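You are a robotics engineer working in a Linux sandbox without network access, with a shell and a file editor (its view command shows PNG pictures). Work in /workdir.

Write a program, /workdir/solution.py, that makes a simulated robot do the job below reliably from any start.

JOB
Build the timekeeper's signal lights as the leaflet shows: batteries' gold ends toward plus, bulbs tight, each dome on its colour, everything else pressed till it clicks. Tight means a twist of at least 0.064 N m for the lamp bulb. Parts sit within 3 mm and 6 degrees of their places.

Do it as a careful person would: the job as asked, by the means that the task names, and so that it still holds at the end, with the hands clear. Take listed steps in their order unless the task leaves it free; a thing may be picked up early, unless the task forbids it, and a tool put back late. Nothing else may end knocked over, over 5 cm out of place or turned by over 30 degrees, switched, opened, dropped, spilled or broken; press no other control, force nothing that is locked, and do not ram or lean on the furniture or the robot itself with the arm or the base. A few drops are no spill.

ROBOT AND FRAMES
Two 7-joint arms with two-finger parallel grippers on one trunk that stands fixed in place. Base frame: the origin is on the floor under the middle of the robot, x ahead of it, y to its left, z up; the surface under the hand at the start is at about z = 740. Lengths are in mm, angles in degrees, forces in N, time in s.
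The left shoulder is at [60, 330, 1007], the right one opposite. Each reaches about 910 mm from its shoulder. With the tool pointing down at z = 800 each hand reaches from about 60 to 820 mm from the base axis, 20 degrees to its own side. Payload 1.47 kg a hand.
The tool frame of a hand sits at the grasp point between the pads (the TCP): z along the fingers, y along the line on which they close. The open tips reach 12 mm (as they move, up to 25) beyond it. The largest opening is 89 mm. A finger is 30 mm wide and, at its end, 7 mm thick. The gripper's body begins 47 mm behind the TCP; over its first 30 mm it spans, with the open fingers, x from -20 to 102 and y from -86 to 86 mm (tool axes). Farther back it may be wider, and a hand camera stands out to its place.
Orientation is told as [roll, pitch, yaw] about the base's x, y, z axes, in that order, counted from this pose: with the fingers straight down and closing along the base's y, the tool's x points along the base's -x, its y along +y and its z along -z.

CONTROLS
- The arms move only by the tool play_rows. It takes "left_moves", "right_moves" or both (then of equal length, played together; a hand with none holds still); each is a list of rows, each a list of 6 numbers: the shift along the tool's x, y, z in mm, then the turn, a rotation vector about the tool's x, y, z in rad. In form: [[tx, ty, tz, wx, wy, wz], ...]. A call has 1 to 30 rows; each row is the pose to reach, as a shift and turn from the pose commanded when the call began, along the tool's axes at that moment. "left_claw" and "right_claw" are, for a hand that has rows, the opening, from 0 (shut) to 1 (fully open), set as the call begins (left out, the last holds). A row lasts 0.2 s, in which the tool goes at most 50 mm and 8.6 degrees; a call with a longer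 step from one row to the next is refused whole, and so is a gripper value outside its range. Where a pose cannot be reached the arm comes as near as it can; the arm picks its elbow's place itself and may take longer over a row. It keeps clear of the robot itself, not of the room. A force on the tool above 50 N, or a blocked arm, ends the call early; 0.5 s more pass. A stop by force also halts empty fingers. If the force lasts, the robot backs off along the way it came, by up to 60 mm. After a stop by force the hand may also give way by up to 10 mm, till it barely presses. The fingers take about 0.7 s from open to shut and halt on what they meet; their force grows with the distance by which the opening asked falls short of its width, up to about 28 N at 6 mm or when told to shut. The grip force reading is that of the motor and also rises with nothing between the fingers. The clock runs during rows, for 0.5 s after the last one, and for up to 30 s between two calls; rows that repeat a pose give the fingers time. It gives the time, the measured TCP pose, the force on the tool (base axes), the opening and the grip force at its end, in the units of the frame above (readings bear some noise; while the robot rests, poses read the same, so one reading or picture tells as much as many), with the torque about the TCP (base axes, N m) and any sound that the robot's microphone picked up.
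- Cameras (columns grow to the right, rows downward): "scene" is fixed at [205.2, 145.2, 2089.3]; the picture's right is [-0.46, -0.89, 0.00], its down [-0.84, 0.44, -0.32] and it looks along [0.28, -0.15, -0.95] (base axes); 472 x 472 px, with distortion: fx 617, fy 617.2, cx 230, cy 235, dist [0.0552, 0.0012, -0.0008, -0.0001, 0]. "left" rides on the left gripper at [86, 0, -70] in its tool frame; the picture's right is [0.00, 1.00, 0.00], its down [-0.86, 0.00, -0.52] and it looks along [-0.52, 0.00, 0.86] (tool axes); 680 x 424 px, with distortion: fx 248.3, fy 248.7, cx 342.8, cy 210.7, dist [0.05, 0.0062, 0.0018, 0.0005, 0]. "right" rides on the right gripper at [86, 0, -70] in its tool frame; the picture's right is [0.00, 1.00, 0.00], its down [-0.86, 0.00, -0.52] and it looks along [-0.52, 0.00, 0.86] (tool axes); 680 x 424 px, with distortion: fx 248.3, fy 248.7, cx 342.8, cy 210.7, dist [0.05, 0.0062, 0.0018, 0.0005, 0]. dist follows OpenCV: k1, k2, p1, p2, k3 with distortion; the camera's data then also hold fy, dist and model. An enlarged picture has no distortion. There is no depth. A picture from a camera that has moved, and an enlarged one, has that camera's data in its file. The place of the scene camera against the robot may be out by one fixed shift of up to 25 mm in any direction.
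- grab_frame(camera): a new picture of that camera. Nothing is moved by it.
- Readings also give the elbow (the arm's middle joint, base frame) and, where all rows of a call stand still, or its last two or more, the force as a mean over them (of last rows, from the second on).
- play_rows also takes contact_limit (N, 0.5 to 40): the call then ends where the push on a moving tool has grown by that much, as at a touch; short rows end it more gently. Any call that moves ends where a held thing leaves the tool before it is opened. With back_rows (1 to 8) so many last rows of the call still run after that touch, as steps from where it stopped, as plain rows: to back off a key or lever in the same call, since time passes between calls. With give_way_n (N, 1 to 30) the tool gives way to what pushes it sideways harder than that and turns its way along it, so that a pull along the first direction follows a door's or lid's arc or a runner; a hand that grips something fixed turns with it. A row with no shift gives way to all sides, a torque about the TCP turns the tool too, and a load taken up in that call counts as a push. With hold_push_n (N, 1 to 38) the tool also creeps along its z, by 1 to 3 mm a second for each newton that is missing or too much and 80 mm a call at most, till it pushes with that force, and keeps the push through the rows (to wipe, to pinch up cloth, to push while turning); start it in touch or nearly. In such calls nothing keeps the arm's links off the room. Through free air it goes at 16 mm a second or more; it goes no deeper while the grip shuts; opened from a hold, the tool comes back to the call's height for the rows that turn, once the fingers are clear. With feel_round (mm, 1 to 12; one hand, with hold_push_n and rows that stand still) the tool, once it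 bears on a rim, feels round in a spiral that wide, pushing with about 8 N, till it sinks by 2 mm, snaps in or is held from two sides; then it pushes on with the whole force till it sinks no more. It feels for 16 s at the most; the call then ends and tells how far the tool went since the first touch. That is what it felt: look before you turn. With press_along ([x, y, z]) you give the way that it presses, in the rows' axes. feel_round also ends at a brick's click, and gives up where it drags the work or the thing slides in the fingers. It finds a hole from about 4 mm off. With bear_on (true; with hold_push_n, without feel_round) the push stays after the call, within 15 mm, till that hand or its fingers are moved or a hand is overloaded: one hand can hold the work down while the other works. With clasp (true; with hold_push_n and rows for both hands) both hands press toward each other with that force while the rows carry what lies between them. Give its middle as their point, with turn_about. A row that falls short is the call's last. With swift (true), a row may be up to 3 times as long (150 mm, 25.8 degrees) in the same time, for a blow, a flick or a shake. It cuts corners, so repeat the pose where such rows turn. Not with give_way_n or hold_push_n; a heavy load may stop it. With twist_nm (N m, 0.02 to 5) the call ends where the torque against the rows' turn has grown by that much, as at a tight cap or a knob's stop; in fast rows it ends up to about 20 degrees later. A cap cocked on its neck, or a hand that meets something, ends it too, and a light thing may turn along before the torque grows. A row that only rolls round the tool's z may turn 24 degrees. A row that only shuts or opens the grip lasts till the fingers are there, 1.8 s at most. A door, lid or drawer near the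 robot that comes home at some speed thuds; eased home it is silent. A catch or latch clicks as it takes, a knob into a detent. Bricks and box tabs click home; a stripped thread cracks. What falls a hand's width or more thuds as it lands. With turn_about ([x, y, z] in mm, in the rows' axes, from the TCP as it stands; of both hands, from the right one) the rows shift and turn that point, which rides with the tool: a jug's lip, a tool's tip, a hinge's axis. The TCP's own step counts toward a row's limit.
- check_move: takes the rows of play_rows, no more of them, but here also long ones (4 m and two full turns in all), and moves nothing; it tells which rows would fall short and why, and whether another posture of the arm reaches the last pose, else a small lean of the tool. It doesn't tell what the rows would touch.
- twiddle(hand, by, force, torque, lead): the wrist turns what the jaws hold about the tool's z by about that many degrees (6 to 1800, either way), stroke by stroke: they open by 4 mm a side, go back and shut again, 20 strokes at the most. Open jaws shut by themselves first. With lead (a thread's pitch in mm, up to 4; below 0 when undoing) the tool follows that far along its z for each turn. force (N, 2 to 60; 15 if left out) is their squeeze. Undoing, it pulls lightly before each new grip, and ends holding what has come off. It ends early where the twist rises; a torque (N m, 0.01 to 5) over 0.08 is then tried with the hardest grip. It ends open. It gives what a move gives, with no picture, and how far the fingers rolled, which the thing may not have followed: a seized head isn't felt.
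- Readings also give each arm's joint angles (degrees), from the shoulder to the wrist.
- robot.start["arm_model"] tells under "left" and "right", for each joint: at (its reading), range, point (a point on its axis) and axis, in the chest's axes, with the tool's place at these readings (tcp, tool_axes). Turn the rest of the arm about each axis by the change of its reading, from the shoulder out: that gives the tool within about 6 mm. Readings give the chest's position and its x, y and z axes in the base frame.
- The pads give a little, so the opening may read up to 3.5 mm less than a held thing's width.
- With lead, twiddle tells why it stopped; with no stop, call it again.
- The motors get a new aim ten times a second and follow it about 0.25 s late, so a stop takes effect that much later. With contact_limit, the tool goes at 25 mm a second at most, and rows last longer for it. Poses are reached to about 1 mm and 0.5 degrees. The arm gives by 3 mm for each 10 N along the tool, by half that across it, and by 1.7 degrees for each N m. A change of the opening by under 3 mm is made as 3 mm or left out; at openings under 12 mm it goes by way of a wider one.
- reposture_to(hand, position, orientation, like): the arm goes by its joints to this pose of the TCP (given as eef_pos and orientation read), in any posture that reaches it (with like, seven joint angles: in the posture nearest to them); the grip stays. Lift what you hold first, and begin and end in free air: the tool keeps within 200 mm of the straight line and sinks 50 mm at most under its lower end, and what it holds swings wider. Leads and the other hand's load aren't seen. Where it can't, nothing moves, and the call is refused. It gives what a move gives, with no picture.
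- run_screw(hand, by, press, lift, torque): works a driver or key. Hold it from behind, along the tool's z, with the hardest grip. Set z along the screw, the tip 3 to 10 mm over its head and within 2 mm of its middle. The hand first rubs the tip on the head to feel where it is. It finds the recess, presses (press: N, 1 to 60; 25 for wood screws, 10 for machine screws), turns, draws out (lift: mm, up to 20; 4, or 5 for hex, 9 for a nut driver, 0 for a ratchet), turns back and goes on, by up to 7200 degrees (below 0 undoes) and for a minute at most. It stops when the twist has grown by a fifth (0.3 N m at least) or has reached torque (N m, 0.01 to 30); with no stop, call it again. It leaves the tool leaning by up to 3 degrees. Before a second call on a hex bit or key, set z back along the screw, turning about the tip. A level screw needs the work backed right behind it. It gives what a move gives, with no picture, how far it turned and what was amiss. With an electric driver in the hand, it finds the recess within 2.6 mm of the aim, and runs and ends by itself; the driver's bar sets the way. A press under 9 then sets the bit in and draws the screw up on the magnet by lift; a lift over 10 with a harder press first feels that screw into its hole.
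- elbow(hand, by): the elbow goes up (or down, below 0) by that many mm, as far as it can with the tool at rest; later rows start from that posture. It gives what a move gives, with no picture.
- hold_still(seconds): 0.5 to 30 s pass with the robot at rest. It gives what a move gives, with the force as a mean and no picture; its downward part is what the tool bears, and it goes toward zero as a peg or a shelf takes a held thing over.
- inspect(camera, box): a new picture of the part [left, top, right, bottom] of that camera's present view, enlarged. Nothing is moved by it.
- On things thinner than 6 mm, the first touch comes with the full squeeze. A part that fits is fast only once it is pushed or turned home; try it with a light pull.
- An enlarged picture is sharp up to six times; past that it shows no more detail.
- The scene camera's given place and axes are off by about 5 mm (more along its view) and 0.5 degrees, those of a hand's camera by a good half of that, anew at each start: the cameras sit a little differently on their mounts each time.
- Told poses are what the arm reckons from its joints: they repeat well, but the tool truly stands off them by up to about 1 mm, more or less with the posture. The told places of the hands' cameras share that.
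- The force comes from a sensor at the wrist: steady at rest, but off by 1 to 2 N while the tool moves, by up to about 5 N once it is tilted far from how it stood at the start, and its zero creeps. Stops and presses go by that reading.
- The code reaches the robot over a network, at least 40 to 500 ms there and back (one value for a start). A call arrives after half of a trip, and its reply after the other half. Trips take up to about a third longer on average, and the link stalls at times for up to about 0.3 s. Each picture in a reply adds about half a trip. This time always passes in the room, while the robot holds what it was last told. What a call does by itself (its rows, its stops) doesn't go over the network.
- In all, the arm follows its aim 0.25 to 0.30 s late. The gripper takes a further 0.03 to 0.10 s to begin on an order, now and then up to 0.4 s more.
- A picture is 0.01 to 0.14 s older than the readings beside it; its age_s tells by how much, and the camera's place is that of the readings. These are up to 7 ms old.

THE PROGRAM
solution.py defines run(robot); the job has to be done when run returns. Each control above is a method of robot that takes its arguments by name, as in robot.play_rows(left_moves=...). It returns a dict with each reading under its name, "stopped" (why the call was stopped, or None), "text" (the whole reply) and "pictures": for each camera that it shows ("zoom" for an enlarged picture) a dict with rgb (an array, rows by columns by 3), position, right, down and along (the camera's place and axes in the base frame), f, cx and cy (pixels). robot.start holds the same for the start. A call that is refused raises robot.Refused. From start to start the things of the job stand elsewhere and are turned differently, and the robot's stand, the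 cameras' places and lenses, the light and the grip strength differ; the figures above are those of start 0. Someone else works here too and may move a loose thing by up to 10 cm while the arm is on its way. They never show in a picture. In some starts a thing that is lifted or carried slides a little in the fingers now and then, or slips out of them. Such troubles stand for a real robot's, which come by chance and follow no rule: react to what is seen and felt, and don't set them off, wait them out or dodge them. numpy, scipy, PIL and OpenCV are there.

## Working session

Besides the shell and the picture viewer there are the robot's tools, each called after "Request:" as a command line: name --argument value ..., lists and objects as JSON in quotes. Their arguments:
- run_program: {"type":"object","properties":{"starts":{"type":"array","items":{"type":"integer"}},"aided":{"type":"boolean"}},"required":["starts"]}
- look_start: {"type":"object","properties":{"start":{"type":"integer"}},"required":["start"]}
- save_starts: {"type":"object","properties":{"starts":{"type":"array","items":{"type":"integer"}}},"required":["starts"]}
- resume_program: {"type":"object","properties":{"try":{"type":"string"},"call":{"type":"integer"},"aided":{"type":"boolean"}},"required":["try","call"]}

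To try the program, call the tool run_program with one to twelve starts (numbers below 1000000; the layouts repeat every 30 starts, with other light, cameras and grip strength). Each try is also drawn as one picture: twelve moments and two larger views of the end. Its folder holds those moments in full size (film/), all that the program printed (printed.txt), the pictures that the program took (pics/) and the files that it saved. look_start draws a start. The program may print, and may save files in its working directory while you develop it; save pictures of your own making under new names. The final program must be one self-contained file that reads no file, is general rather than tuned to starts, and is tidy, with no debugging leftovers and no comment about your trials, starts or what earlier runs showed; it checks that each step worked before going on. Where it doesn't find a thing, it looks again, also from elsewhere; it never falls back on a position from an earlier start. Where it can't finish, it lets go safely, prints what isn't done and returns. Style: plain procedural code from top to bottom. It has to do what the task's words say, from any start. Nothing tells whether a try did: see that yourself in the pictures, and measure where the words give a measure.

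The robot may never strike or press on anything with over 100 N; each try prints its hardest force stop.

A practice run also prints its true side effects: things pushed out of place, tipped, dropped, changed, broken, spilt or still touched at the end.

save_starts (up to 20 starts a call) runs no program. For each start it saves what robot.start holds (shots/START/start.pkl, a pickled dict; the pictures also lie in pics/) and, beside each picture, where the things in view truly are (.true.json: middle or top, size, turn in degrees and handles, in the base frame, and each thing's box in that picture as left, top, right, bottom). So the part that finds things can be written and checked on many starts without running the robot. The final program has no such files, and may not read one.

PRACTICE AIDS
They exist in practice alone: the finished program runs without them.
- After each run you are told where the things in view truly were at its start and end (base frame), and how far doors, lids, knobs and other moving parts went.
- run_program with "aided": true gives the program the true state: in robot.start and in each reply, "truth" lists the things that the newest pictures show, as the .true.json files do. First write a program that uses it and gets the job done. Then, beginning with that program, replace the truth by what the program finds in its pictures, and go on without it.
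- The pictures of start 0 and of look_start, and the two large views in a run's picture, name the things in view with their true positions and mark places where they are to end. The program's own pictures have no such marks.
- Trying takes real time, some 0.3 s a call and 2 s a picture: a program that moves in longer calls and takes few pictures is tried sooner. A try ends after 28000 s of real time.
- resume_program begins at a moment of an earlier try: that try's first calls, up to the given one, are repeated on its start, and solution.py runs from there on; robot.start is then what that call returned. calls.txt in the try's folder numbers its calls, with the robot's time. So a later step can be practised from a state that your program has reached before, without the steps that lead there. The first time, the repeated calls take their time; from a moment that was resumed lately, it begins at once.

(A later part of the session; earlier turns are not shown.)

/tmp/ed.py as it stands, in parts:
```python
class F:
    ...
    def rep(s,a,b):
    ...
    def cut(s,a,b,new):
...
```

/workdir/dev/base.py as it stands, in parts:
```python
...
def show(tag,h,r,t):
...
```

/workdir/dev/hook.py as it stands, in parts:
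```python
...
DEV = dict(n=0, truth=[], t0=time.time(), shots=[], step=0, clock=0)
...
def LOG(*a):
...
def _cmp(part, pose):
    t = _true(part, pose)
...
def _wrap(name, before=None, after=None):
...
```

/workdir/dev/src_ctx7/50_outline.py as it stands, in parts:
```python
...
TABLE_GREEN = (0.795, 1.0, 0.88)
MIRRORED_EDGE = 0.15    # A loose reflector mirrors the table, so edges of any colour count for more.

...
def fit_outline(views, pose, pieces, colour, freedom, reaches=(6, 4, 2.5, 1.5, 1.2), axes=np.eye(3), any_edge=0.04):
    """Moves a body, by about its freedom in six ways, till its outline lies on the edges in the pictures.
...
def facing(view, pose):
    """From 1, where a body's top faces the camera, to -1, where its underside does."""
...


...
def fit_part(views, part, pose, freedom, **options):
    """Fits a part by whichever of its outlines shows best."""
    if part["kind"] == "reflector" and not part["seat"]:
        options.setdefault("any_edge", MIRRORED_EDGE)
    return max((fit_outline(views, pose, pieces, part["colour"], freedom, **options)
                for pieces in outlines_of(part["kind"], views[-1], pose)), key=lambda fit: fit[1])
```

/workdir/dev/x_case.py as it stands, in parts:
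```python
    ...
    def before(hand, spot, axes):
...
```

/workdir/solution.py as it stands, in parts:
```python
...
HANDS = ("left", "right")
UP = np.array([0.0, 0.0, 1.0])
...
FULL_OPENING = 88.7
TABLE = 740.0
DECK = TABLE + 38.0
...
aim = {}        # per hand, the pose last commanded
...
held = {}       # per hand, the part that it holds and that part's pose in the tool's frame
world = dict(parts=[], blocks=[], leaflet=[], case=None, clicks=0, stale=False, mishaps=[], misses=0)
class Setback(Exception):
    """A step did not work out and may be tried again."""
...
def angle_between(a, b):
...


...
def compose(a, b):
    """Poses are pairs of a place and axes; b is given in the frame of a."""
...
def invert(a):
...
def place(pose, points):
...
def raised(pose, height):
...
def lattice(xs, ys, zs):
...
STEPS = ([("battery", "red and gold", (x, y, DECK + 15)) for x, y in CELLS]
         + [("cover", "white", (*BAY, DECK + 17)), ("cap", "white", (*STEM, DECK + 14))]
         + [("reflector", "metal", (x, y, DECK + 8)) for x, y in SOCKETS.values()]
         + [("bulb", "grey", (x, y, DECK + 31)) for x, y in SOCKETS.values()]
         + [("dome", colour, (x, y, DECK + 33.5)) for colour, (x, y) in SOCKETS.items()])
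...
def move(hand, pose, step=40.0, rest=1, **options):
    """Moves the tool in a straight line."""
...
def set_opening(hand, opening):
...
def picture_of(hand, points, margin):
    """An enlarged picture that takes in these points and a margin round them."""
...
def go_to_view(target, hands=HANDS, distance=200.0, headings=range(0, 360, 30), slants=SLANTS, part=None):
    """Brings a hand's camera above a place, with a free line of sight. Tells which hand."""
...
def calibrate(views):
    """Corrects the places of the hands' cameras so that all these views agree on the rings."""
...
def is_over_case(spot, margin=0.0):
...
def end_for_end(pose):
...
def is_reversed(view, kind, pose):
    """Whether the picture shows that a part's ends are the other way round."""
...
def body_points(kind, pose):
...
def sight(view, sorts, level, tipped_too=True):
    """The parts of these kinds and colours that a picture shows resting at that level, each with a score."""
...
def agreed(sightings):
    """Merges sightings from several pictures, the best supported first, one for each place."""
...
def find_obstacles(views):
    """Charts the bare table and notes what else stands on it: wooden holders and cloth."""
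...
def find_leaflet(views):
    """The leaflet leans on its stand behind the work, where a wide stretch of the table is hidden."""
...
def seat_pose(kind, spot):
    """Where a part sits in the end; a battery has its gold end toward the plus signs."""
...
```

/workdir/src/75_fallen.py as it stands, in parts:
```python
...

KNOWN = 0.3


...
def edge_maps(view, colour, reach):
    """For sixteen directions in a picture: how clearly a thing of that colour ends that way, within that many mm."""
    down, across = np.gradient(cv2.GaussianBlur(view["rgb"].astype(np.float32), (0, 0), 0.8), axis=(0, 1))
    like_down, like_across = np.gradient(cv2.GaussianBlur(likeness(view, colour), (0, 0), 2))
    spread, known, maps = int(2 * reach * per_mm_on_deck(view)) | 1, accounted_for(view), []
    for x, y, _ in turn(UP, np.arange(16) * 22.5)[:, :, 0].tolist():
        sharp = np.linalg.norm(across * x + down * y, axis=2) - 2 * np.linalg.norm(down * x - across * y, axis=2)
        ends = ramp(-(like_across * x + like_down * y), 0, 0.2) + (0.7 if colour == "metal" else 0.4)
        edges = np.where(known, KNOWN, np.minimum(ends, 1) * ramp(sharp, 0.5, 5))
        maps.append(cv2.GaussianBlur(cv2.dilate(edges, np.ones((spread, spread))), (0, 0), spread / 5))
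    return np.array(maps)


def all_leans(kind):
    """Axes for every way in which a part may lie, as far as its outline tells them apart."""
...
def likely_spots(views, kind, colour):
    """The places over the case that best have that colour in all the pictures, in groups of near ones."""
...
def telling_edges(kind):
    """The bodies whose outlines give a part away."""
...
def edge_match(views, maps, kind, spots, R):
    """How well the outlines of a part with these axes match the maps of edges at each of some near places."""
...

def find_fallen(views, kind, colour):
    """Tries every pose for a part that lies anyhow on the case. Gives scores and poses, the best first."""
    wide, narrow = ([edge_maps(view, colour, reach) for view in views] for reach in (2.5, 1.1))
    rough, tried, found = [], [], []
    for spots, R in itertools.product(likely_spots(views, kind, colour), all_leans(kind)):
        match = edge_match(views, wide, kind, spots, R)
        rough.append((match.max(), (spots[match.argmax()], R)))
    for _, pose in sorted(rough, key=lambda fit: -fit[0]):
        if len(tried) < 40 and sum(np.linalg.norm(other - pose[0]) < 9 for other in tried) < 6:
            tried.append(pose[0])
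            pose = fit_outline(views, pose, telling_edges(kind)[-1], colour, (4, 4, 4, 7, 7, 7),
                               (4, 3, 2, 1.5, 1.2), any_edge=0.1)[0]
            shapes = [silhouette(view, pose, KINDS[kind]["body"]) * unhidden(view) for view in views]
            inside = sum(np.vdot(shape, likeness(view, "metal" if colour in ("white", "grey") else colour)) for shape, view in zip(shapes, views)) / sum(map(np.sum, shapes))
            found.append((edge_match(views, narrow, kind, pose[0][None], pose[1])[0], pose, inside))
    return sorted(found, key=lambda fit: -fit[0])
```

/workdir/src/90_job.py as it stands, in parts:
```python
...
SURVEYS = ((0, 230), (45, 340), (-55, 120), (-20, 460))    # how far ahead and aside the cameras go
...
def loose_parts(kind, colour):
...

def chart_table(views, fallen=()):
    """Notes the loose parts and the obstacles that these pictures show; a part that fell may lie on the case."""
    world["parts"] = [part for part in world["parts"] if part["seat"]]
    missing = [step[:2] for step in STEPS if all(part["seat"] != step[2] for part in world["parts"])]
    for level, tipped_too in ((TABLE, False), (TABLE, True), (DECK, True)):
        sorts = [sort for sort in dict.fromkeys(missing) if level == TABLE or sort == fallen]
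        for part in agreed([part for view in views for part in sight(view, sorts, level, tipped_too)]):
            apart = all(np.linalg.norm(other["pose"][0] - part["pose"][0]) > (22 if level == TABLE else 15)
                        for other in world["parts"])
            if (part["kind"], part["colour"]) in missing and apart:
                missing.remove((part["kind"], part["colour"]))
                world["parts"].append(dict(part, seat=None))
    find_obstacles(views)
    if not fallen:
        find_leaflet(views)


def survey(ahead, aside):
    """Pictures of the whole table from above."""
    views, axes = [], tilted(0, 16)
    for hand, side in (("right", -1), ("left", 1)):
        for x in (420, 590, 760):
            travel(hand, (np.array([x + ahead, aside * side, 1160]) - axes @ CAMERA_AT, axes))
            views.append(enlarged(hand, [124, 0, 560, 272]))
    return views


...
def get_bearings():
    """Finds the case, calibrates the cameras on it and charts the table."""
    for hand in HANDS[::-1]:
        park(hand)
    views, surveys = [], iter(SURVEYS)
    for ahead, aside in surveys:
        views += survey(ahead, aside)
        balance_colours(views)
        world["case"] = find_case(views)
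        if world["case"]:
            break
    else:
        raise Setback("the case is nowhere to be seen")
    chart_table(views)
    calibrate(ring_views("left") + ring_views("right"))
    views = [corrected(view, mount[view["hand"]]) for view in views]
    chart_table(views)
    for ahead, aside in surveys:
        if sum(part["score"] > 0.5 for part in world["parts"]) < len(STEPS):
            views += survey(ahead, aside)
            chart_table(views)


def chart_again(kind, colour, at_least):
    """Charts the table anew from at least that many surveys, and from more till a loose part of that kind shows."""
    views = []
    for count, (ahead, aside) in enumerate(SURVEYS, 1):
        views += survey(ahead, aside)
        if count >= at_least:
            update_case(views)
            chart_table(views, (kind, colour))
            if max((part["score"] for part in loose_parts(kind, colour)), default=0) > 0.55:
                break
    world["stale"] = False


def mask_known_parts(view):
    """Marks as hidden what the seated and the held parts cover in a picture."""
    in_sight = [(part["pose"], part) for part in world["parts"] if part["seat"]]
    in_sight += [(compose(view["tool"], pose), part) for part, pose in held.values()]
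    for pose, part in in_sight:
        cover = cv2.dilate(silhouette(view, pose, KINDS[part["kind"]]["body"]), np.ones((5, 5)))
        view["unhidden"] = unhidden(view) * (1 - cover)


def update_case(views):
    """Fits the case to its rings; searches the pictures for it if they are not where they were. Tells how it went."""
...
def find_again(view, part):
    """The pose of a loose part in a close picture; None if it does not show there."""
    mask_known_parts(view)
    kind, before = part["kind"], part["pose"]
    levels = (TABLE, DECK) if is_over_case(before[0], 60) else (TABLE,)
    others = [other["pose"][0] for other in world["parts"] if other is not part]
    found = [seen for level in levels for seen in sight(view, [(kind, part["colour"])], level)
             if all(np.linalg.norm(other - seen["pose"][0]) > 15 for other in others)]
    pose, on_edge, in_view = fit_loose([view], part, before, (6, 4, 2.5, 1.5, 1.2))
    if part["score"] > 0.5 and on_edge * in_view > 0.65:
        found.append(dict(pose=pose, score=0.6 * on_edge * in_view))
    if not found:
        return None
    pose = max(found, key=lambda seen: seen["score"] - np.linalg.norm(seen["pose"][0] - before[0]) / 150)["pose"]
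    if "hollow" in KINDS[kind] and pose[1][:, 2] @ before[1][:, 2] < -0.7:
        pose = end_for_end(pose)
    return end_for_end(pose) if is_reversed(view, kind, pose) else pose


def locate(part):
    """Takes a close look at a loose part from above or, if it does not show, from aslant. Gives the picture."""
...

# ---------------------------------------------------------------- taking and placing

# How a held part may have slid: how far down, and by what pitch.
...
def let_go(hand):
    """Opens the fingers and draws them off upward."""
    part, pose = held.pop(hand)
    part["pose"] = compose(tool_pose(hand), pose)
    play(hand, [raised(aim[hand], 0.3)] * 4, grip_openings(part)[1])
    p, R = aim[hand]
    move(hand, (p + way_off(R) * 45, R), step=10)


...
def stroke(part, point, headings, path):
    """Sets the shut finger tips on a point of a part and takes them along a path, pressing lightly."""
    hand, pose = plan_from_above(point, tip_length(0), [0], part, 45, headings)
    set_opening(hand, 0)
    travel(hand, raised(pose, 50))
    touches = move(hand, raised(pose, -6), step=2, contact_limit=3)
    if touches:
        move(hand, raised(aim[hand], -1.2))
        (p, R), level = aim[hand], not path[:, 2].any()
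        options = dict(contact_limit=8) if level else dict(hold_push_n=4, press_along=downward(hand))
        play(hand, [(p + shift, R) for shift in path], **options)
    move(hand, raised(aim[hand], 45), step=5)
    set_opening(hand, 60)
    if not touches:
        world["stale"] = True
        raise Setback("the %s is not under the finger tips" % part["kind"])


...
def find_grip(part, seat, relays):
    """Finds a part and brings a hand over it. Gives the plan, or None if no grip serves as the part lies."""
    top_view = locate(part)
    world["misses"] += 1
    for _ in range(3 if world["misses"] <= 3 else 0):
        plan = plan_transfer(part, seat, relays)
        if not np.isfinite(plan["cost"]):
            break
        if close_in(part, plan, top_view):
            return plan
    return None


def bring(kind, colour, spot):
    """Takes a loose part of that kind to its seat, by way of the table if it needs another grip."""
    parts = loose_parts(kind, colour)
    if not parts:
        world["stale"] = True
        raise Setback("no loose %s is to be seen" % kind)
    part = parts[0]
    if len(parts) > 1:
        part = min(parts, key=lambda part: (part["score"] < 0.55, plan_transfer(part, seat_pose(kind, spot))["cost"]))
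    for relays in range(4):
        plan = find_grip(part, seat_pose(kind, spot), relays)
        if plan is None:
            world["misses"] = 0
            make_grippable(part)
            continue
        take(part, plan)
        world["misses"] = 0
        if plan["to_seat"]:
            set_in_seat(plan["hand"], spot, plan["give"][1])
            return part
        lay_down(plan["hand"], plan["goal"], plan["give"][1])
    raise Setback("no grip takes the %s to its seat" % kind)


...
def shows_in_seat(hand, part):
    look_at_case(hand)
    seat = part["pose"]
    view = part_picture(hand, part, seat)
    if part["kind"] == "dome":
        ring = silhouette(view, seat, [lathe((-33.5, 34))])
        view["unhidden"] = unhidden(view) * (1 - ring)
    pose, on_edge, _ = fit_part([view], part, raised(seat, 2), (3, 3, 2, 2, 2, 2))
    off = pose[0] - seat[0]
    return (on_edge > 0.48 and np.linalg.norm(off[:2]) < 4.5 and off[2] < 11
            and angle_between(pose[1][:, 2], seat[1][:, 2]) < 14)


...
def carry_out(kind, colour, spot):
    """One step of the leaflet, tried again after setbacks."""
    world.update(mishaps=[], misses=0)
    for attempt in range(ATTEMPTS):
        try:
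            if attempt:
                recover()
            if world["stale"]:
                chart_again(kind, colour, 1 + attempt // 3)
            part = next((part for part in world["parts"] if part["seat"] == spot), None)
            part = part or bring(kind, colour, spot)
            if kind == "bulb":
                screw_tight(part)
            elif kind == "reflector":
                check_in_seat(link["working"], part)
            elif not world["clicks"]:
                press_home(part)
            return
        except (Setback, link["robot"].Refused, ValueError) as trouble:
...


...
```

```bash
cd /workdir; cat dev/hook.py dev/x_case.py dev/x_drop.py dev/x_multi.py dev/b_fall2.py dev/b_fallen.py dev/drops.py dev/ed.py dev/vv.py
```

```text
# ======================= dev hook (not part of the final program)
import pickle, time, os, sys, copy, traceback
np.set_printoptions(precision=1, suppress=True, linewidth=200)
DEV = dict(n=0, truth=[], t0=time.time(), shots=[], step=0, clock=0)
_log = open('log.txt', 'w')
def LOG(*a):
    print(*a, file=_log, flush=True)
NAMES = {'battery': 'battery', 'cover': 'cover', 'cap': 'cap', 'reflector': 'reflector', 'bulb': 'bulb', 'dome': 'dome'}
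def _true(part, pose):
    c = [t for t in DEV['truth'] if t['name'].split()[-1] == part['kind']]
    if not c: return None
    return min(c, key=lambda t: np.linalg.norm(pose[0] - t['centre']))
def _cmp(part, pose):
    t = _true(part, pose)
    return '' if t is None else 'est-true %s tilt %s' % (pose[0] - t['centre'], t.get('tilt'))
_call = call
def call(control, **a):
    who = [f.name for f in traceback.extract_stack()[:-1] if f.name[0] != '_' and f.name not in ('call', 'play', 'move', 'wrapped', 'run', 'carry_out', 'glide', 'reposture')][-2:]
    try:
        r = _call(control, **a)
    except link['robot'].Refused as e:
        LOG('  #%d+ %s REFUSED %s' % (DEV['n'], control, str(e)[:150]), a if control == 'reposture_to' else ''); raise
    DEV['n'] += 1
    if r.get('truth') is not None and r.get('pictures'): DEV['truth'] = r['truth']
    DEV['clock'] = r.get('clock', DEV['clock'])
    if control != 'inspect':
        h = a.get('hand') or ('left' if 'left_moves' in a else 'right')
        extra = [l[:110] for l in r['text'].split('\n') if l.startswith(('heard', 'stopped', 'the ', 'fingers', 'strokes')) or 'reach' in l]
        opts = {k: v for k, v in a.items() if k in ('hold_push_n', 'contact_limit', 'feel_round')}
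        if 'twist_nm' in a or 'holds_twist' in who: opts['T'] = reading[h + '_ft_torque']
        LOG('  #%d %.0fs %s %s %s %s F%s op %.1f %s %s J%s' % (DEV['n'], DEV['clock'], '/'.join(who), control[:4], h[0], np.array(reading[h + '_eef_pos']), np.array(reading[h + '_ft_force']), reading[h + '_opening'], opts or '', extra or '', ','.join('%d' % x for x in reading[h + '_joint angles'])))
        if 'thud' in r['text'] or 'crack' in r['text'] or 'passed its limit' in r['text']: print('  [%d] %s %s' % (DEV['n'], who[-1], extra))
    return r
def _bare(v):
    return dict({k: v[k] for k in ('hand', 'told', 'tool', 'opening', 'f', 'centre', 'pose')}, png=cv2.imencode('.png', v['rgb'])[1])
_enl = enlarged
def enlarged(hand, box):
    v = _enl(hand, box)
    who = [f.name for f in traceback.extract_stack()[:-1] if f.name not in ('wrapped', 'picture_of', 'part_picture')]
    pickle.dump(dict(view=_bare(v), who=who[-1], by=who[-2], n=DEV['n'], truth=DEV['truth'], held=held, parts=world['parts'], case=world['case'], part=DEV.get('part'), step=DEV['step']), open('v%04d.pkl' % DEV['n'], 'wb'))
    return v
def _wrap(name, before=None, after=None):
    f = globals()[name]
    def wrapped(*a, **k):
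        b = before(*a, **k) if before else None
        r = f(*a, **k)
        if after: after(r, b, *a, **k)
        return r
    globals()[name] = wrapped
def _fit_after(r, b, views, part, pose, freedom, **k):
    LOG('    fit %s %s d%s rot %.1f edge %.2f seen %.2f %s' % (traceback.extract_stack()[-3].name, part['kind'], (r[0][0] - pose[0]) @ k.get('axes', np.eye(3)), angle_between(r[0][1][:, 2], pose[1][:, 2]), r[1], r[2], _cmp(part, r[0])))
_wrap('fit_part', None, _fit_after)
def _case_after(r, b, views):
    t = [t for t in DEV['truth'] if t['name'] == 'signal case']
    LOG('    case ok=%s d%s dyaw %.2f' % (r, (world['case'][0] - b[0])[:2], heading_of(b[1].T @ world['case'][1][:, 0])), (world['case'][0] - t[0]['centre'])[:2] if t else '')
_wrap('update_case', lambda views: world['case'], _case_after)
def _plan_after(r, b, part, seat, relays=None):
    if relays is not None: LOG('  PLAN', part['kind'], part['pose'][0], 'cost %.0f' % r['cost'], r['hand'], 'to_seat', r['to_seat'], 'lean %.0f/%.0f' % (angle_between(r['take'][1][:, 2], -UP), angle_between(r['give'][1][:, 2], -UP)), r['goal'][0])
_wrap('plan_transfer', None, _plan_after)
_wrap('height_over', None, lambda r, b, hand, goal: LOG('    height over %.1f' % r))
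_wrap('locate', lambda part: DEV.update(part=part))
_wrap('check_in_seat', lambda hand, part: DEV.update(part=part))
_wrap('chart_table', None, lambda r, b, views, fallen=(): LOG('  CHART', [(p['kind'][:3], p['pose'][0][:2].round().tolist(), round(float(p['score']), 2)) for p in world['parts'] if not p['seat']]))
_wrap('calibrate', None, lambda r, b, views: LOG('  CAL', len(views), mount, {h: str(np.round(g * 100)) for h, g in balance.items()}))
def _step_before(kind, colour, spot):
    DEV['step'] = STEPS.index((kind, colour, spot))
    LOG('STEP', DEV['step'], kind, colour, 'call', DEV['n'], 'real %.0f' % (time.time() - DEV['t0']))
    pickle.dump(dict(world=world, held=held, aim=aim, arm=arm, mount=mount, balance=balance, reading=reading, working=link['working'], n=DEV['n'], lens={h: {k: link['lens'][h][k] for k in ('f', 'cx', 'cy', 'rgb')} for h in HANDS}), open('state%d.pkl' % DEV['step'], 'wb'))
_wrap('carry_out', _step_before)
_print = print
def print(*a, **k):
    if 'file' not in k:
        _print('[%d/%d]' % (DEV['step'], DEV['n']), *a); _print('!!!', *a, file=_log, flush=True)
    else: _print(*a, **k)
_run = run
def run(robot):
    if 'RESUME' in globals():
        st = pickle.load(open('/workdir/runs/%s/state%d.pkl' % RESUME[:2], 'rb'))
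        for k in ('world', 'held', 'aim', 'arm', 'mount', 'reading', 'balance'): globals()[k].update(st.get(k) or {h: np.ones(3, np.float32) for h in HANDS if k == 'balance'})
        link.update(robot=robot, lens=st['lens'], working=st['working'], goal=None); DEV['n'] = st['n']
        for step in STEPS[RESUME[1]:RESUME[2]]: carry_out(*step)
    else: _run(robot)
    print('end clock %.0f real %.0f' % (DEV['clock'], time.time() - DEV['t0']))

# drop injection: parts are let go once over the case; failed steps are skipped
ATTEMPTS = 5
def inject_case(probability, seed):
    rng, done = np.random.default_rng(seed), set()
    def before(hand, spot, axes):
        if DEV['step'] in done: return
        done.add(DEV['step'])
        if rng.random() > probability: return
        part = held[hand][0]; kind = part['kind']
        p, R = tool_for(hand, seat_pose(kind, spot), axes)
        near = rng.random() < 0.35
        xy = np.array(spot[:2]) + rng.normal(0, 5, 2) if near else rng.uniform([-115, -62], [115, 62])
        p = p + world['case'][1] @ np.r_[xy - spot[:2], 0]
        height = HOVER[kind] + (rng.uniform(5, 30) if near else 45)
        if not near: height = max(height, 75)
        travel_above(hand, (p, R), height, height - 10)
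        way = turn(UP, rng.uniform(0, 360))[0] * (0.3 if near else rng.uniform(2, 8))
        p, R = aim[hand]
        play(hand, [(p + way * k + UP * k, R) for k in range(1, 5)], width_of(part) + 6)
        move(hand, raised(aim[hand], 30), opening=0, rest=3)
        del held[hand]; world['stale'] = True
        middle = place(world['case'], [0, 0, DECK + 15])
        DEV['part'] = part
        for h in (0, 120, 240):
            try: dataset_view(go_to_view(middle, HANDS, 270, np.arange(h - 40, h + 41, 20), (24,)), middle)
            except Setback as e: LOG('no view', e)
        ts = [t for t in DEV['truth'] if t['name'].split()[-1] == kind and (kind != 'dome' or part['colour'] in t['name'])]
        ts = [(place(invert(world['case']), t['centre']).round(), t['tilt']) for t in ts if all(np.linalg.norm(o['pose'][0] - t['centre']) > 6 for o in world['parts'] if o is not part)]
        print('DROP', kind, 'near' if near else 'at', xy.round(), '->', ts)
        raise Setback('injected')
    _wrap('set_in_seat', before, None)
def dataset_view(hand, middle):
    return picture_of(hand, place(world['case'], lattice((-130, 130), (-78, 78), [DECK])), 25)
_carry = carry_out
def carry_out(*step):
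    try: _carry(*step)
    except Setback as e:
        print('STEP FAILED', e); recover()
        DEV['failed'] = DEV.get('failed', 0) + 1
        if DEV['failed'] >= 3 or time.time() - DEV['t0'] > 5000: raise
_full = run
def run(robot):
    inject_case(0.75, int(abs(robot.start['left_eef_pos'][0]) * 10 + robot.start['pictures']['left']['rgb'].sum() % 1000))
    _full(robot)

# drop injection: every part is let go once, 50 to 115 mm over where it lay
def inject(probability, seed):
    rng, done = np.random.default_rng(seed), set()
    def after(r, b, part, plan):
        if DEV['step'] in done: return
        done.add(DEV['step'])
        if rng.random() > probability: return
        hand = plan['hand']; more = rng.choice([8, 15, 40, 65])
        move(hand, raised(aim[hand], more), step=12, rest=0)
        play(hand, [raised(aim[hand], 3 * k) for k in range(1, 5)], width_of(part) + 6)
        play(hand, [aim[hand]] * 3, 0)
        print('INJECTED drop of', part['kind'], 'from', 50 + more, 'at', part['pose'][0])
        check_grip(hand)
    _wrap('take', None, after)

def layout_of(robot):
    return min(range(30), key=lambda s: np.linalg.norm(np.subtract(pickle.load(open('/workdir/shots/%d/start.pkl' % s, 'rb'))['left_eef_pos'], robot.start['left_eef_pos'])))
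def shoot(part):
    views = []
    h = heading_of(part['pose'][1][:, 2]) if abs(part['pose'][1][2, 2]) < 0.9 else 0
    for dist, headings, slants in ((380, range(0, 360, 30), (0, 12)), (200, (h - 20, h, h + 20), (24, 36)), (200, (h + 160, h + 180, h + 200), (24, 36)), (200, range(0, 360, 30), (0,))):
        try: hand = go_to_view(part['pose'][0], [link['working']], dist, headings, slants, part)
        except Setback as e: print(e); continue
        views.append(picture_of(hand, part['pose'][0], 55 + max(KINDS[part['kind']]['half'])) if dist < 300 else enlarged(hand, [124, 0, 560, 272]))
    t = _true(part, part['pose'])
    print(part['kind'], 'believed', part['pose'][0], 'tilt %.0f' % angle_between(part['pose'][1][:, 2], UP), 'true', t and (t['centre'], t['tilt'], t['yaw']), 'h %.0f' % h)
    if t: part['pose'] = np.r_[t['centre'][:2], part['pose'][0][2]], part['pose'][1]
    return views[-1]
def x_cover(rests):
    global fit_part, is_reversed
    part = loose_parts('cover', 'white')[0]
    top = locate(part)
    keep = fit_part, is_reversed
    fit_part = lambda views, part, pose, freedom, **k: (pose, 1, 1)
    is_reversed = lambda *a: False
    for rest in rests:
        takes, best = grip_options(part, part['pose'], 0.3), dict(cost=np.inf)
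        for spot in free_spots(part):
            for heading in range(0, 360, 45):
                goal = resting(spot, heading, rest)
                plan = best_transfer(takes, grip_options(part, goal, 0.3))
                if plan['cost'] < best['cost']: best = dict(plan, goal=goal)
        print(rest, 'cost', best['cost'], *([] if 'goal' not in best else [angle_between(best[k][1][:, 2], -UP) for k in ('take', 'give')]))
        if 'goal' not in best: break
        take(part, best, top)
        lay_down(best['hand'], best['goal'], best['give'][1])
        top = shoot(part)
    fit_part, is_reversed = keep
_full = run
def run(robot):
    s = layout_of(robot); print('layout', s, os.getcwd())
    if s in DROPS:
        inject(1.0, s); return _full(robot)
    if s not in SPECIAL: return _full(robot)
    begin(robot); get_bearings()
    try: SPECIAL[s]()
    except Setback as e: print('SETBACK', e)
exec(open('/workdir/dev/b_fallen.py').read())
def one(i):
    views,kind,colour,spot,T=load(i); t0=time.time()
    fits=find_fallen(views,kind,colour)
    out='%d %s %.0fs'%(i,kind,time.time()-t0)
    isT=lambda f:any(np.linalg.norm(f[1][0]-t['centre'])<7 for t in T)
    for t in T:
        c=np.array(t['centre']); rk=[k for k,f in enumerate(fits) if np.linalg.norm(f[1][0]-c)<7]
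        out+=' | rank %s score %.2f in %.2f err %s tilt %d/%d'%(rk[0],fits[rk[0]][0],fits[rk[0]][2],(fits[rk[0]][1][0]-c).round(1),angle_between(fits[rk[0]][1][1][:,2],UP),t['tilt']) if rk else ' | MISSED'
    fa=[f for f in fits if not isT(f)]
    if fa: out+=' || false %.2f in %.2f at %s tilt %d'%(fa[0][0],fa[0][2],place(invert(world['case']),fa[0][1][0]).round(),angle_between(fa[0][1][1][:,2],UP))
    return out
import multiprocessing as mp
sys.modules['x']=sys.modules['__main__']
with mp.get_context('fork').Pool(2) as P:
    for r in P.imap(one,[i for i in range(len(D)) if not args or D[i][2] in args or str(i) in args]): print(r,flush=True)
import sys
args=sys.argv[1:]; sys.argv=sys.argv[:1]
exec(open('/workdir/dev/drops.py').read())
import time
D=drops(['034_*']+os.environ.get('MORE','').split())
def load(i):
    run,step,kind,ns,txt=D[i]; ds=[loadv(run,n) for n in ns]; d=ds[-1]
    world.update(case=d['case'],parts=[p for p in d['parts'] if p is not d['part']],blocks=[]); held.clear()
    colour=STEPS[step][1]; T={}
    for e in ds:
        for t in e['truth']:
            if t['name'].split()[-1]==kind and (kind!='dome' or colour in t['name']): T[tuple(np.round(t['centre']))]=t
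    T=[t for t in T.values() if is_over_case(np.array(t['centre']),20) and t['centre'][2]>775 and all(np.linalg.norm(p['pose'][0]-t['centre'])>6 or p['kind']!=kind for p in world['parts'] if p['seat'])]
    return [e['view'] for e in ds],kind,colour,STEPS[step][2],T
def draw(view,kind,pose,col=(255,0,255)):
    im=view['rgb'].copy(); pts,_=outline(view,pose,KINDS[kind]['body'],120)
    for u in project(view,place(pose,pts)): cv2.circle(im,tuple(int(x) for x in u),1,col,-1)
    a,b=project(view,place(pose,[[0,0,0],[0,0,25]])); cv2.arrowedLine(im,tuple(int(x) for x in a),tuple(int(x) for x in b),(0,255,255),1)
    return im
__name__='x'
exec(open('/workdir/dev/vv.py').read())
import re
def drops(pats):
    out=[]
    for pat in pats:
        for run in sorted(glob.glob('/workdir/runs/'+pat)):
            for line in open(run+'/printed.txt'):
                m=re.match(r'\[(\d+)/(\d+)\] DROP (\w+)',line)
                if not m: continue
                n=int(m[2]); ns=[]
                for k in range(n-25,n+1):
                    f=run+'/v%04d.pkl'%k
                    if os.path.exists(f) and pickle.load(open(f,'rb'))['who']=='dataset_view': ns.append(k)
                out.append((run.split('/')[-1],int(m[1]),m[3],ns,line.split('->')[1].strip()))
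    return out
class F:
    def __init__(s,p): s.p='/workdir/'+p; s.s=open(s.p).read()
    def rep(s,a,b):
        assert s.s.count(a)==1,(s.p,s.s.count(a),a)
        s.s=s.s.replace(a,b); s.save(); return s
    def cut(s,a,b,new):
        assert s.s.count(a)==1,(s.p,s.s.count(a),a)
        i=s.s.index(a); j=s.s.index(b,i+1) if b else len(s.s); s.s=s.s[:i]+new+s.s[j:]; s.save(); return s
    def save(s): open(s.p,'w').write(s.s)
exec(open('/workdir/dev/off0.py').read())
_BAL={}
def set_balance(run):
    if run not in _BAL:
        balance.update({h:np.ones(3,np.float32) for h in HANDS}); V=[]
        for f in sorted(glob.glob('/workdir/runs/%s/v*.pkl'%run))[:6]:
            v=pickle.load(open(f,'rb'))['view']; v['rgb']=cv2.imdecode(v['png'],1); V.append(v)
        if len({v['hand'] for v in V})==2 and not os.environ.get('NOBAL'): balance_colours(V)
        _BAL[run]=dict(balance)
    balance.update(_BAL[run])
import os
def loadv(run,n):
    set_balance(run)
    d=pickle.load(open('/workdir/runs/%s/v%04d.pkl'%(run,n),'rb')); v=d['view']
    v['rgb']=cv2.imdecode(v['png'],1); return d
def label(im,t):
    im=np.ascontiguousarray(im); cv2.putText(im,t,(3,14),0,0.5,(255,255,0),1); return im
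def montage(ims,cols,path='/tmp/m.png',w=None):
    if w: ims=[cv2.resize(i,(w,int(w*ims[0].shape[0]/ims[0].shape[1])),interpolation=cv2.INTER_AREA) for i in ims]
    ims=list(ims)
    while len(ims)%cols: ims.append(ims[0]*0)
    cv2.imwrite(path,np.vstack([np.hstack(ims[i:i+cols]) for i in range(0,len(ims),cols)])[...,::-1])
if __name__=='__main__':
    ims=[]
    for a in sys.argv[3:]:
        r,n=a.split(':'); 
        if '_' not in r: r=sys.argv[1]+'_start'+r
        d=loadv(r,int(n)); ims.append(label(cv2.resize(d['view']['rgb'],(453,283),interpolation=cv2.INTER_AREA),a+' '+d['who']+'/'+d['by']))
    montage(ims,int(sys.argv[2]))
```

```bash
cd /workdir; cp -r src dev/src_ctx8; python3 - <<'EOF'
exec(open('/workdir/dev/ed.py').read())
f=F('src/75_fallen.py')
f.rep('''KNOWN = 0.3
''','''KNOWN_EDGE = 0.3    # what an edge counts for that is hidden or belongs to something else
LEAST_MATCH = {"battery": 0.58, "cover": 0.54, "cap": 0.7, "reflector": 0.68, "bulb": 0.54, "dome": 0.5}


def is_on_case(part):
    return is_over_case(part["pose"][0], 60) and body_points(part["kind"], part["pose"])[:, 2].min() > TABLE + 12
''')
f.rep('np.where(known, KNOWN,','np.where(known, KNOWN_EDGE,')
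f.cut('def find_fallen',None,'''def find_fallen(views, kind, colour):
    """Tries every pose for a part that lies anyhow on the case. Gives the best match and its pose."""
    wide, narrow = ([edge_maps(view, colour, reach) for view in views] for reach in (2.5, 1.1))
    rough, tried, found = [], [], []
    for spots, R in itertools.product(likely_spots(views, kind, colour), all_leans(kind)):
        match = edge_match(views, wide, kind, spots, R)
        rough.append((match.max(), (spots[match.argmax()], R)))
    for _, pose in sorted(rough, key=lambda fit: -fit[0]):
        if len(tried) < 40 and sum(np.linalg.norm(other - pose[0]) < 9 for other in tried) < 6:
            tried.append(pose[0])
            pose = fit_outline(views, pose, telling_edges(kind)[-1], colour, (4, 4, 4, 7, 7, 7),
                               (4, 3, 2, 1.5, 1.2), any_edge=0.1)[0]
            found.append((edge_match(views, narrow, kind, pose[0][None], pose[1])[0], pose))
    match, pose = max(found, key=lambda fit: fit[0])
    clearest = (min if kind == "battery" else max)(views, key=lambda view: abs(facing(view, pose)))
    return match, end_for_end(pose) if is_reversed(clearest, kind, pose) else pose
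''')
f=F('src/50_outline.py')
f.rep('''    if part["kind"] == "reflector" and not part["seat"]:
''','''    if not part["seat"] and (part["kind"] == "reflector" or is_on_case(part)):
''')
f.rep('''# A loose reflector mirrors the table, so edges of any colour count for more.''','''# what an edge of any colour counts for on a part that looks like its background''')
f=F('src/90_job.py')
f.cut('def chart_table','def survey','''def open_steps():
    return [step for step in STEPS if all(part["seat"] != step[2] for part in world["parts"])]


def chart_table(views):
    """Notes the loose parts and the obstacles that these pictures show."""
    world["parts"] = [part for part in world["parts"] if part["seat"]]
    missing = [step[:2] for step in open_steps()]
    for tipped_too in (False, True):
        for part in agreed([part for view in views for part in sight(view, dict.fromkeys(missing), TABLE, tipped_too)]):
            apart = all(np.linalg.norm(other["pose"][0] - part["pose"][0]) > 22 for other in world["parts"])
            if (part["kind"], part["colour"]) in missing and apart:
                missing.remove((part["kind"], part["colour"]))
                world["parts"].append(dict(part, seat=None))
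    find_obstacles(views)


''')
f.rep('''    chart_table(views)
    calibrate(''','''    chart_table(views)
    find_leaflet(views)
    calibrate(''')
f.rep('''            chart_table(views)


def chart_again''','''            chart_table(views)
    find_leaflet(views)


def chart_again''')
f.cut('def chart_again','def mask_known_parts','''def chart_again(kind, colour, at_least):
    """Charts the table anew from at least that many surveys, and from more till all loose parts of that kind show.

    A part that went missing by the case and does not show on the table is taken to lie on the case.
    """
    views, needed = [], [step[:2] for step in open_steps()].count((kind, colour))
    lost_by_case = any(map(is_on_case, loose_parts(kind, colour)))
    for count, (ahead, aside) in enumerate(SURVEYS, 1):
        views += survey(ahead, aside)
        if count >= at_least:
            update_case(views)
            chart_table(views)
            if sum(part["score"] > 0.55 for part in loose_parts(kind, colour)) == needed:
                break
    credible = sum(part["score"] > 0.55 or not is_over_case(part["pose"][0], 60) for part in loose_parts(kind, colour))
    if credible < (needed if lost_by_case else 1):
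        world["parts"].append(dict(kind=kind, colour=colour, pose=raised(world["case"], DECK + 40), seat=None, score=0))
    world["stale"] = False


''')
f.rep('''    levels = (TABLE, DECK) if is_over_case(before[0], 60) else (TABLE,)
''','')
f.rep('''[seen for level in levels for seen in sight(view, [(kind, part["colour"])], level)''','''[seen for seen in sight(view, [(kind, part["colour"])], TABLE)''')
f.rep('''# ---------------------------------------------------------------- taking and placing
''','''def is_in_seat(pose, seat):
    off = pose[0] - seat[0]
    return np.linalg.norm(off[:2]) < 4.5 and off[2] < 11 and angle_between(pose[1][:, 2], seat[1][:, 2]) < 14


def locate_on_case(part):
    """Looks for a part on the case from three sides. Gives the last picture."""
    kind, deck, views = part["kind"], place(world["case"], lattice((-130, 130), (-78, 78), [DECK])), []
    for side in (0, 120, 240):
        hand = go_to_view(deck.mean(0) + UP * 15, HANDS, 270, side + np.arange(-40, 41, 20), (24,))
        set_opening(hand, FULL_OPENING)
        views.append(picture_of(hand, deck, 25))
    update_case([dict(view) for view in views])
    match, part["pose"] = find_fallen(views, kind, part["colour"])
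    if match < LEAST_MATCH[kind]:
        world["parts"] = [other for other in world["parts"] if other is not part]
        raise Setback("no loose %s shows on the case" % kind)
    for *sort, spot in open_steps():
        if sort == [kind, part["colour"]] and is_in_seat(part["pose"], seat_pose(kind, spot)):
            part.update(seat=spot, pose=seat_pose(kind, spot), presses=0)
            raise Setback("the %s turns out to be in a seat" % kind)
    return views[-1]


# ---------------------------------------------------------------- taking and placing
''')
f.rep('''    top_view = locate(part)
''','''    top_view = locate_on_case(part) if is_on_case(part) else locate(part)
''')
f.rep('''    part = parts[0]
    if len(parts) > 1:
''','''    part = max(parts, key=is_on_case)
    if len(parts) > 1 and not is_on_case(part):
''')
f.rep('''    off = pose[0] - seat[0]
    return (on_edge > 0.48 and np.linalg.norm(off[:2]) < 4.5 and off[2] < 11
            and angle_between(pose[1][:, 2], seat[1][:, 2]) < 14)
''','''    return on_edge > 0.48 and is_in_seat(pose, seat)
''')
f.rep('''        del held[hand]
        world["stale"] = True
''','''        part, pose = held.pop(hand)
        part["pose"], world["stale"] = compose(aim[hand], pose), True
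''')
f.rep('world.update(mishaps=[], misses=0)','world.update(mishaps=[], misses=0, clicks=0)')
f.rep('''    touches = move(hand, raised(pose, -6), step=2, contact_limit=3)
''','''    depth = point[2] - body_points(part["kind"], part["pose"])[:, 2].min()
    touches = move(hand, raised(pose, -depth), step=2, contact_limit=3)
''')
f=F('dev/hook.py')
f.rep('views, fallen=():','views:')
f.rep("_wrap('check_in_seat'","""_wrap('locate_on_case', lambda part: DEV.update(part=part))
_wrap('find_fallen', None, lambda r, b, views, kind, colour: LOG('  FALLEN %s %.2f at %s tilt %.0f %s' % (kind, r[0], place(invert(world['case']), r[1][0]), angle_between(r[1][1][:, 2], UP), _cmp(dict(kind=kind), r[1]))))
_wrap('check_in_seat'""")
EOF
sed -n '/^def get_bearings/,/^def mask_known/p' src/90_job.py; dev/build.sh; awk 'length>120' solution.py
```

```text
def get_bearings():
    """Finds the case, calibrates the cameras on it and charts the table."""
    for hand in HANDS[::-1]:
        park(hand)
    views, surveys = [], iter(SURVEYS)
    for ahead, aside in surveys:
        views += survey(ahead, aside)
        balance_colours(views)
        world["case"] = find_case(views)
        if world["case"]:
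            break
    else:
        raise Setback("the case is nowhere to be seen")
    chart_table(views)
    find_leaflet(views)
    calibrate(ring_views("left") + ring_views("right"))
    views = [corrected(view, mount[view["hand"]]) for view in views]
    chart_table(views)
    for ahead, aside in surveys:
        if sum(part["score"] > 0.5 for part in world["parts"]) < len(STEPS):
            views += survey(ahead, aside)
            chart_table(views)
    find_leaflet(views)


def chart_again(kind, colour, at_least):
    """Charts the table anew from at least that many surveys, and from more till all loose parts of that kind show.

    A part that went missing by the case and does not show on the table is taken to lie on the case.
    """
    views, needed = [], [step[:2] for step in open_steps()].count((kind, colour))
    lost_by_case = any(map(is_on_case, loose_parts(kind, colour)))
    for count, (ahead, aside) in enumerate(SURVEYS, 1):
        views += survey(ahead, aside)
        if count >= at_least:
            update_case(views)
            chart_table(views)
            if sum(part["score"] > 0.55 for part in loose_parts(kind, colour)) == needed:
                break
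    credible = sum(part["score"] > 0.55 or not is_over_case(part["pose"][0], 60) for part in loose_parts(kind, colour))
    if credible < (needed if lost_by_case else 1):
        world["parts"].append(dict(kind=kind, colour=colour, pose=raised(world["case"], DECK + 40), seat=None, score=0))
    world["stale"] = False


def mask_known_parts(view):
```

```bash
cd /workdir; python3 - <<'EOF'
exec(open('/workdir/dev/ed.py').read())
f=F('src/90_job.py')
f.rep('''    credible = sum(part["score"] > 0.55 or not is_over_case(part["pose"][0], 60) for part in loose_parts(kind, colour))
    if credible < (needed if lost_by_case else 1):
''','''    credible = [part["score"] > 0.55 or not is_over_case(part["pose"][0], 60) for part in loose_parts(kind, colour)]
    if not credible or (lost_by_case and sum(credible) < needed):
''')
f=F('dev/x_case.py')
f.rep("del held[hand]; world['stale'] = True","part['pose'] = compose(aim[hand], held.pop(hand)[1]); world['stale'] = True")
f.rep("for h in (0, 120, 240):","for h in (0,):")
f.rep("ATTEMPTS = 5","ATTEMPTS = 6")
f.rep("> 5000","> 6000")
EOF
dev/build.sh dev/hook.py dev/x_case.py
```

```text
(no output)
```

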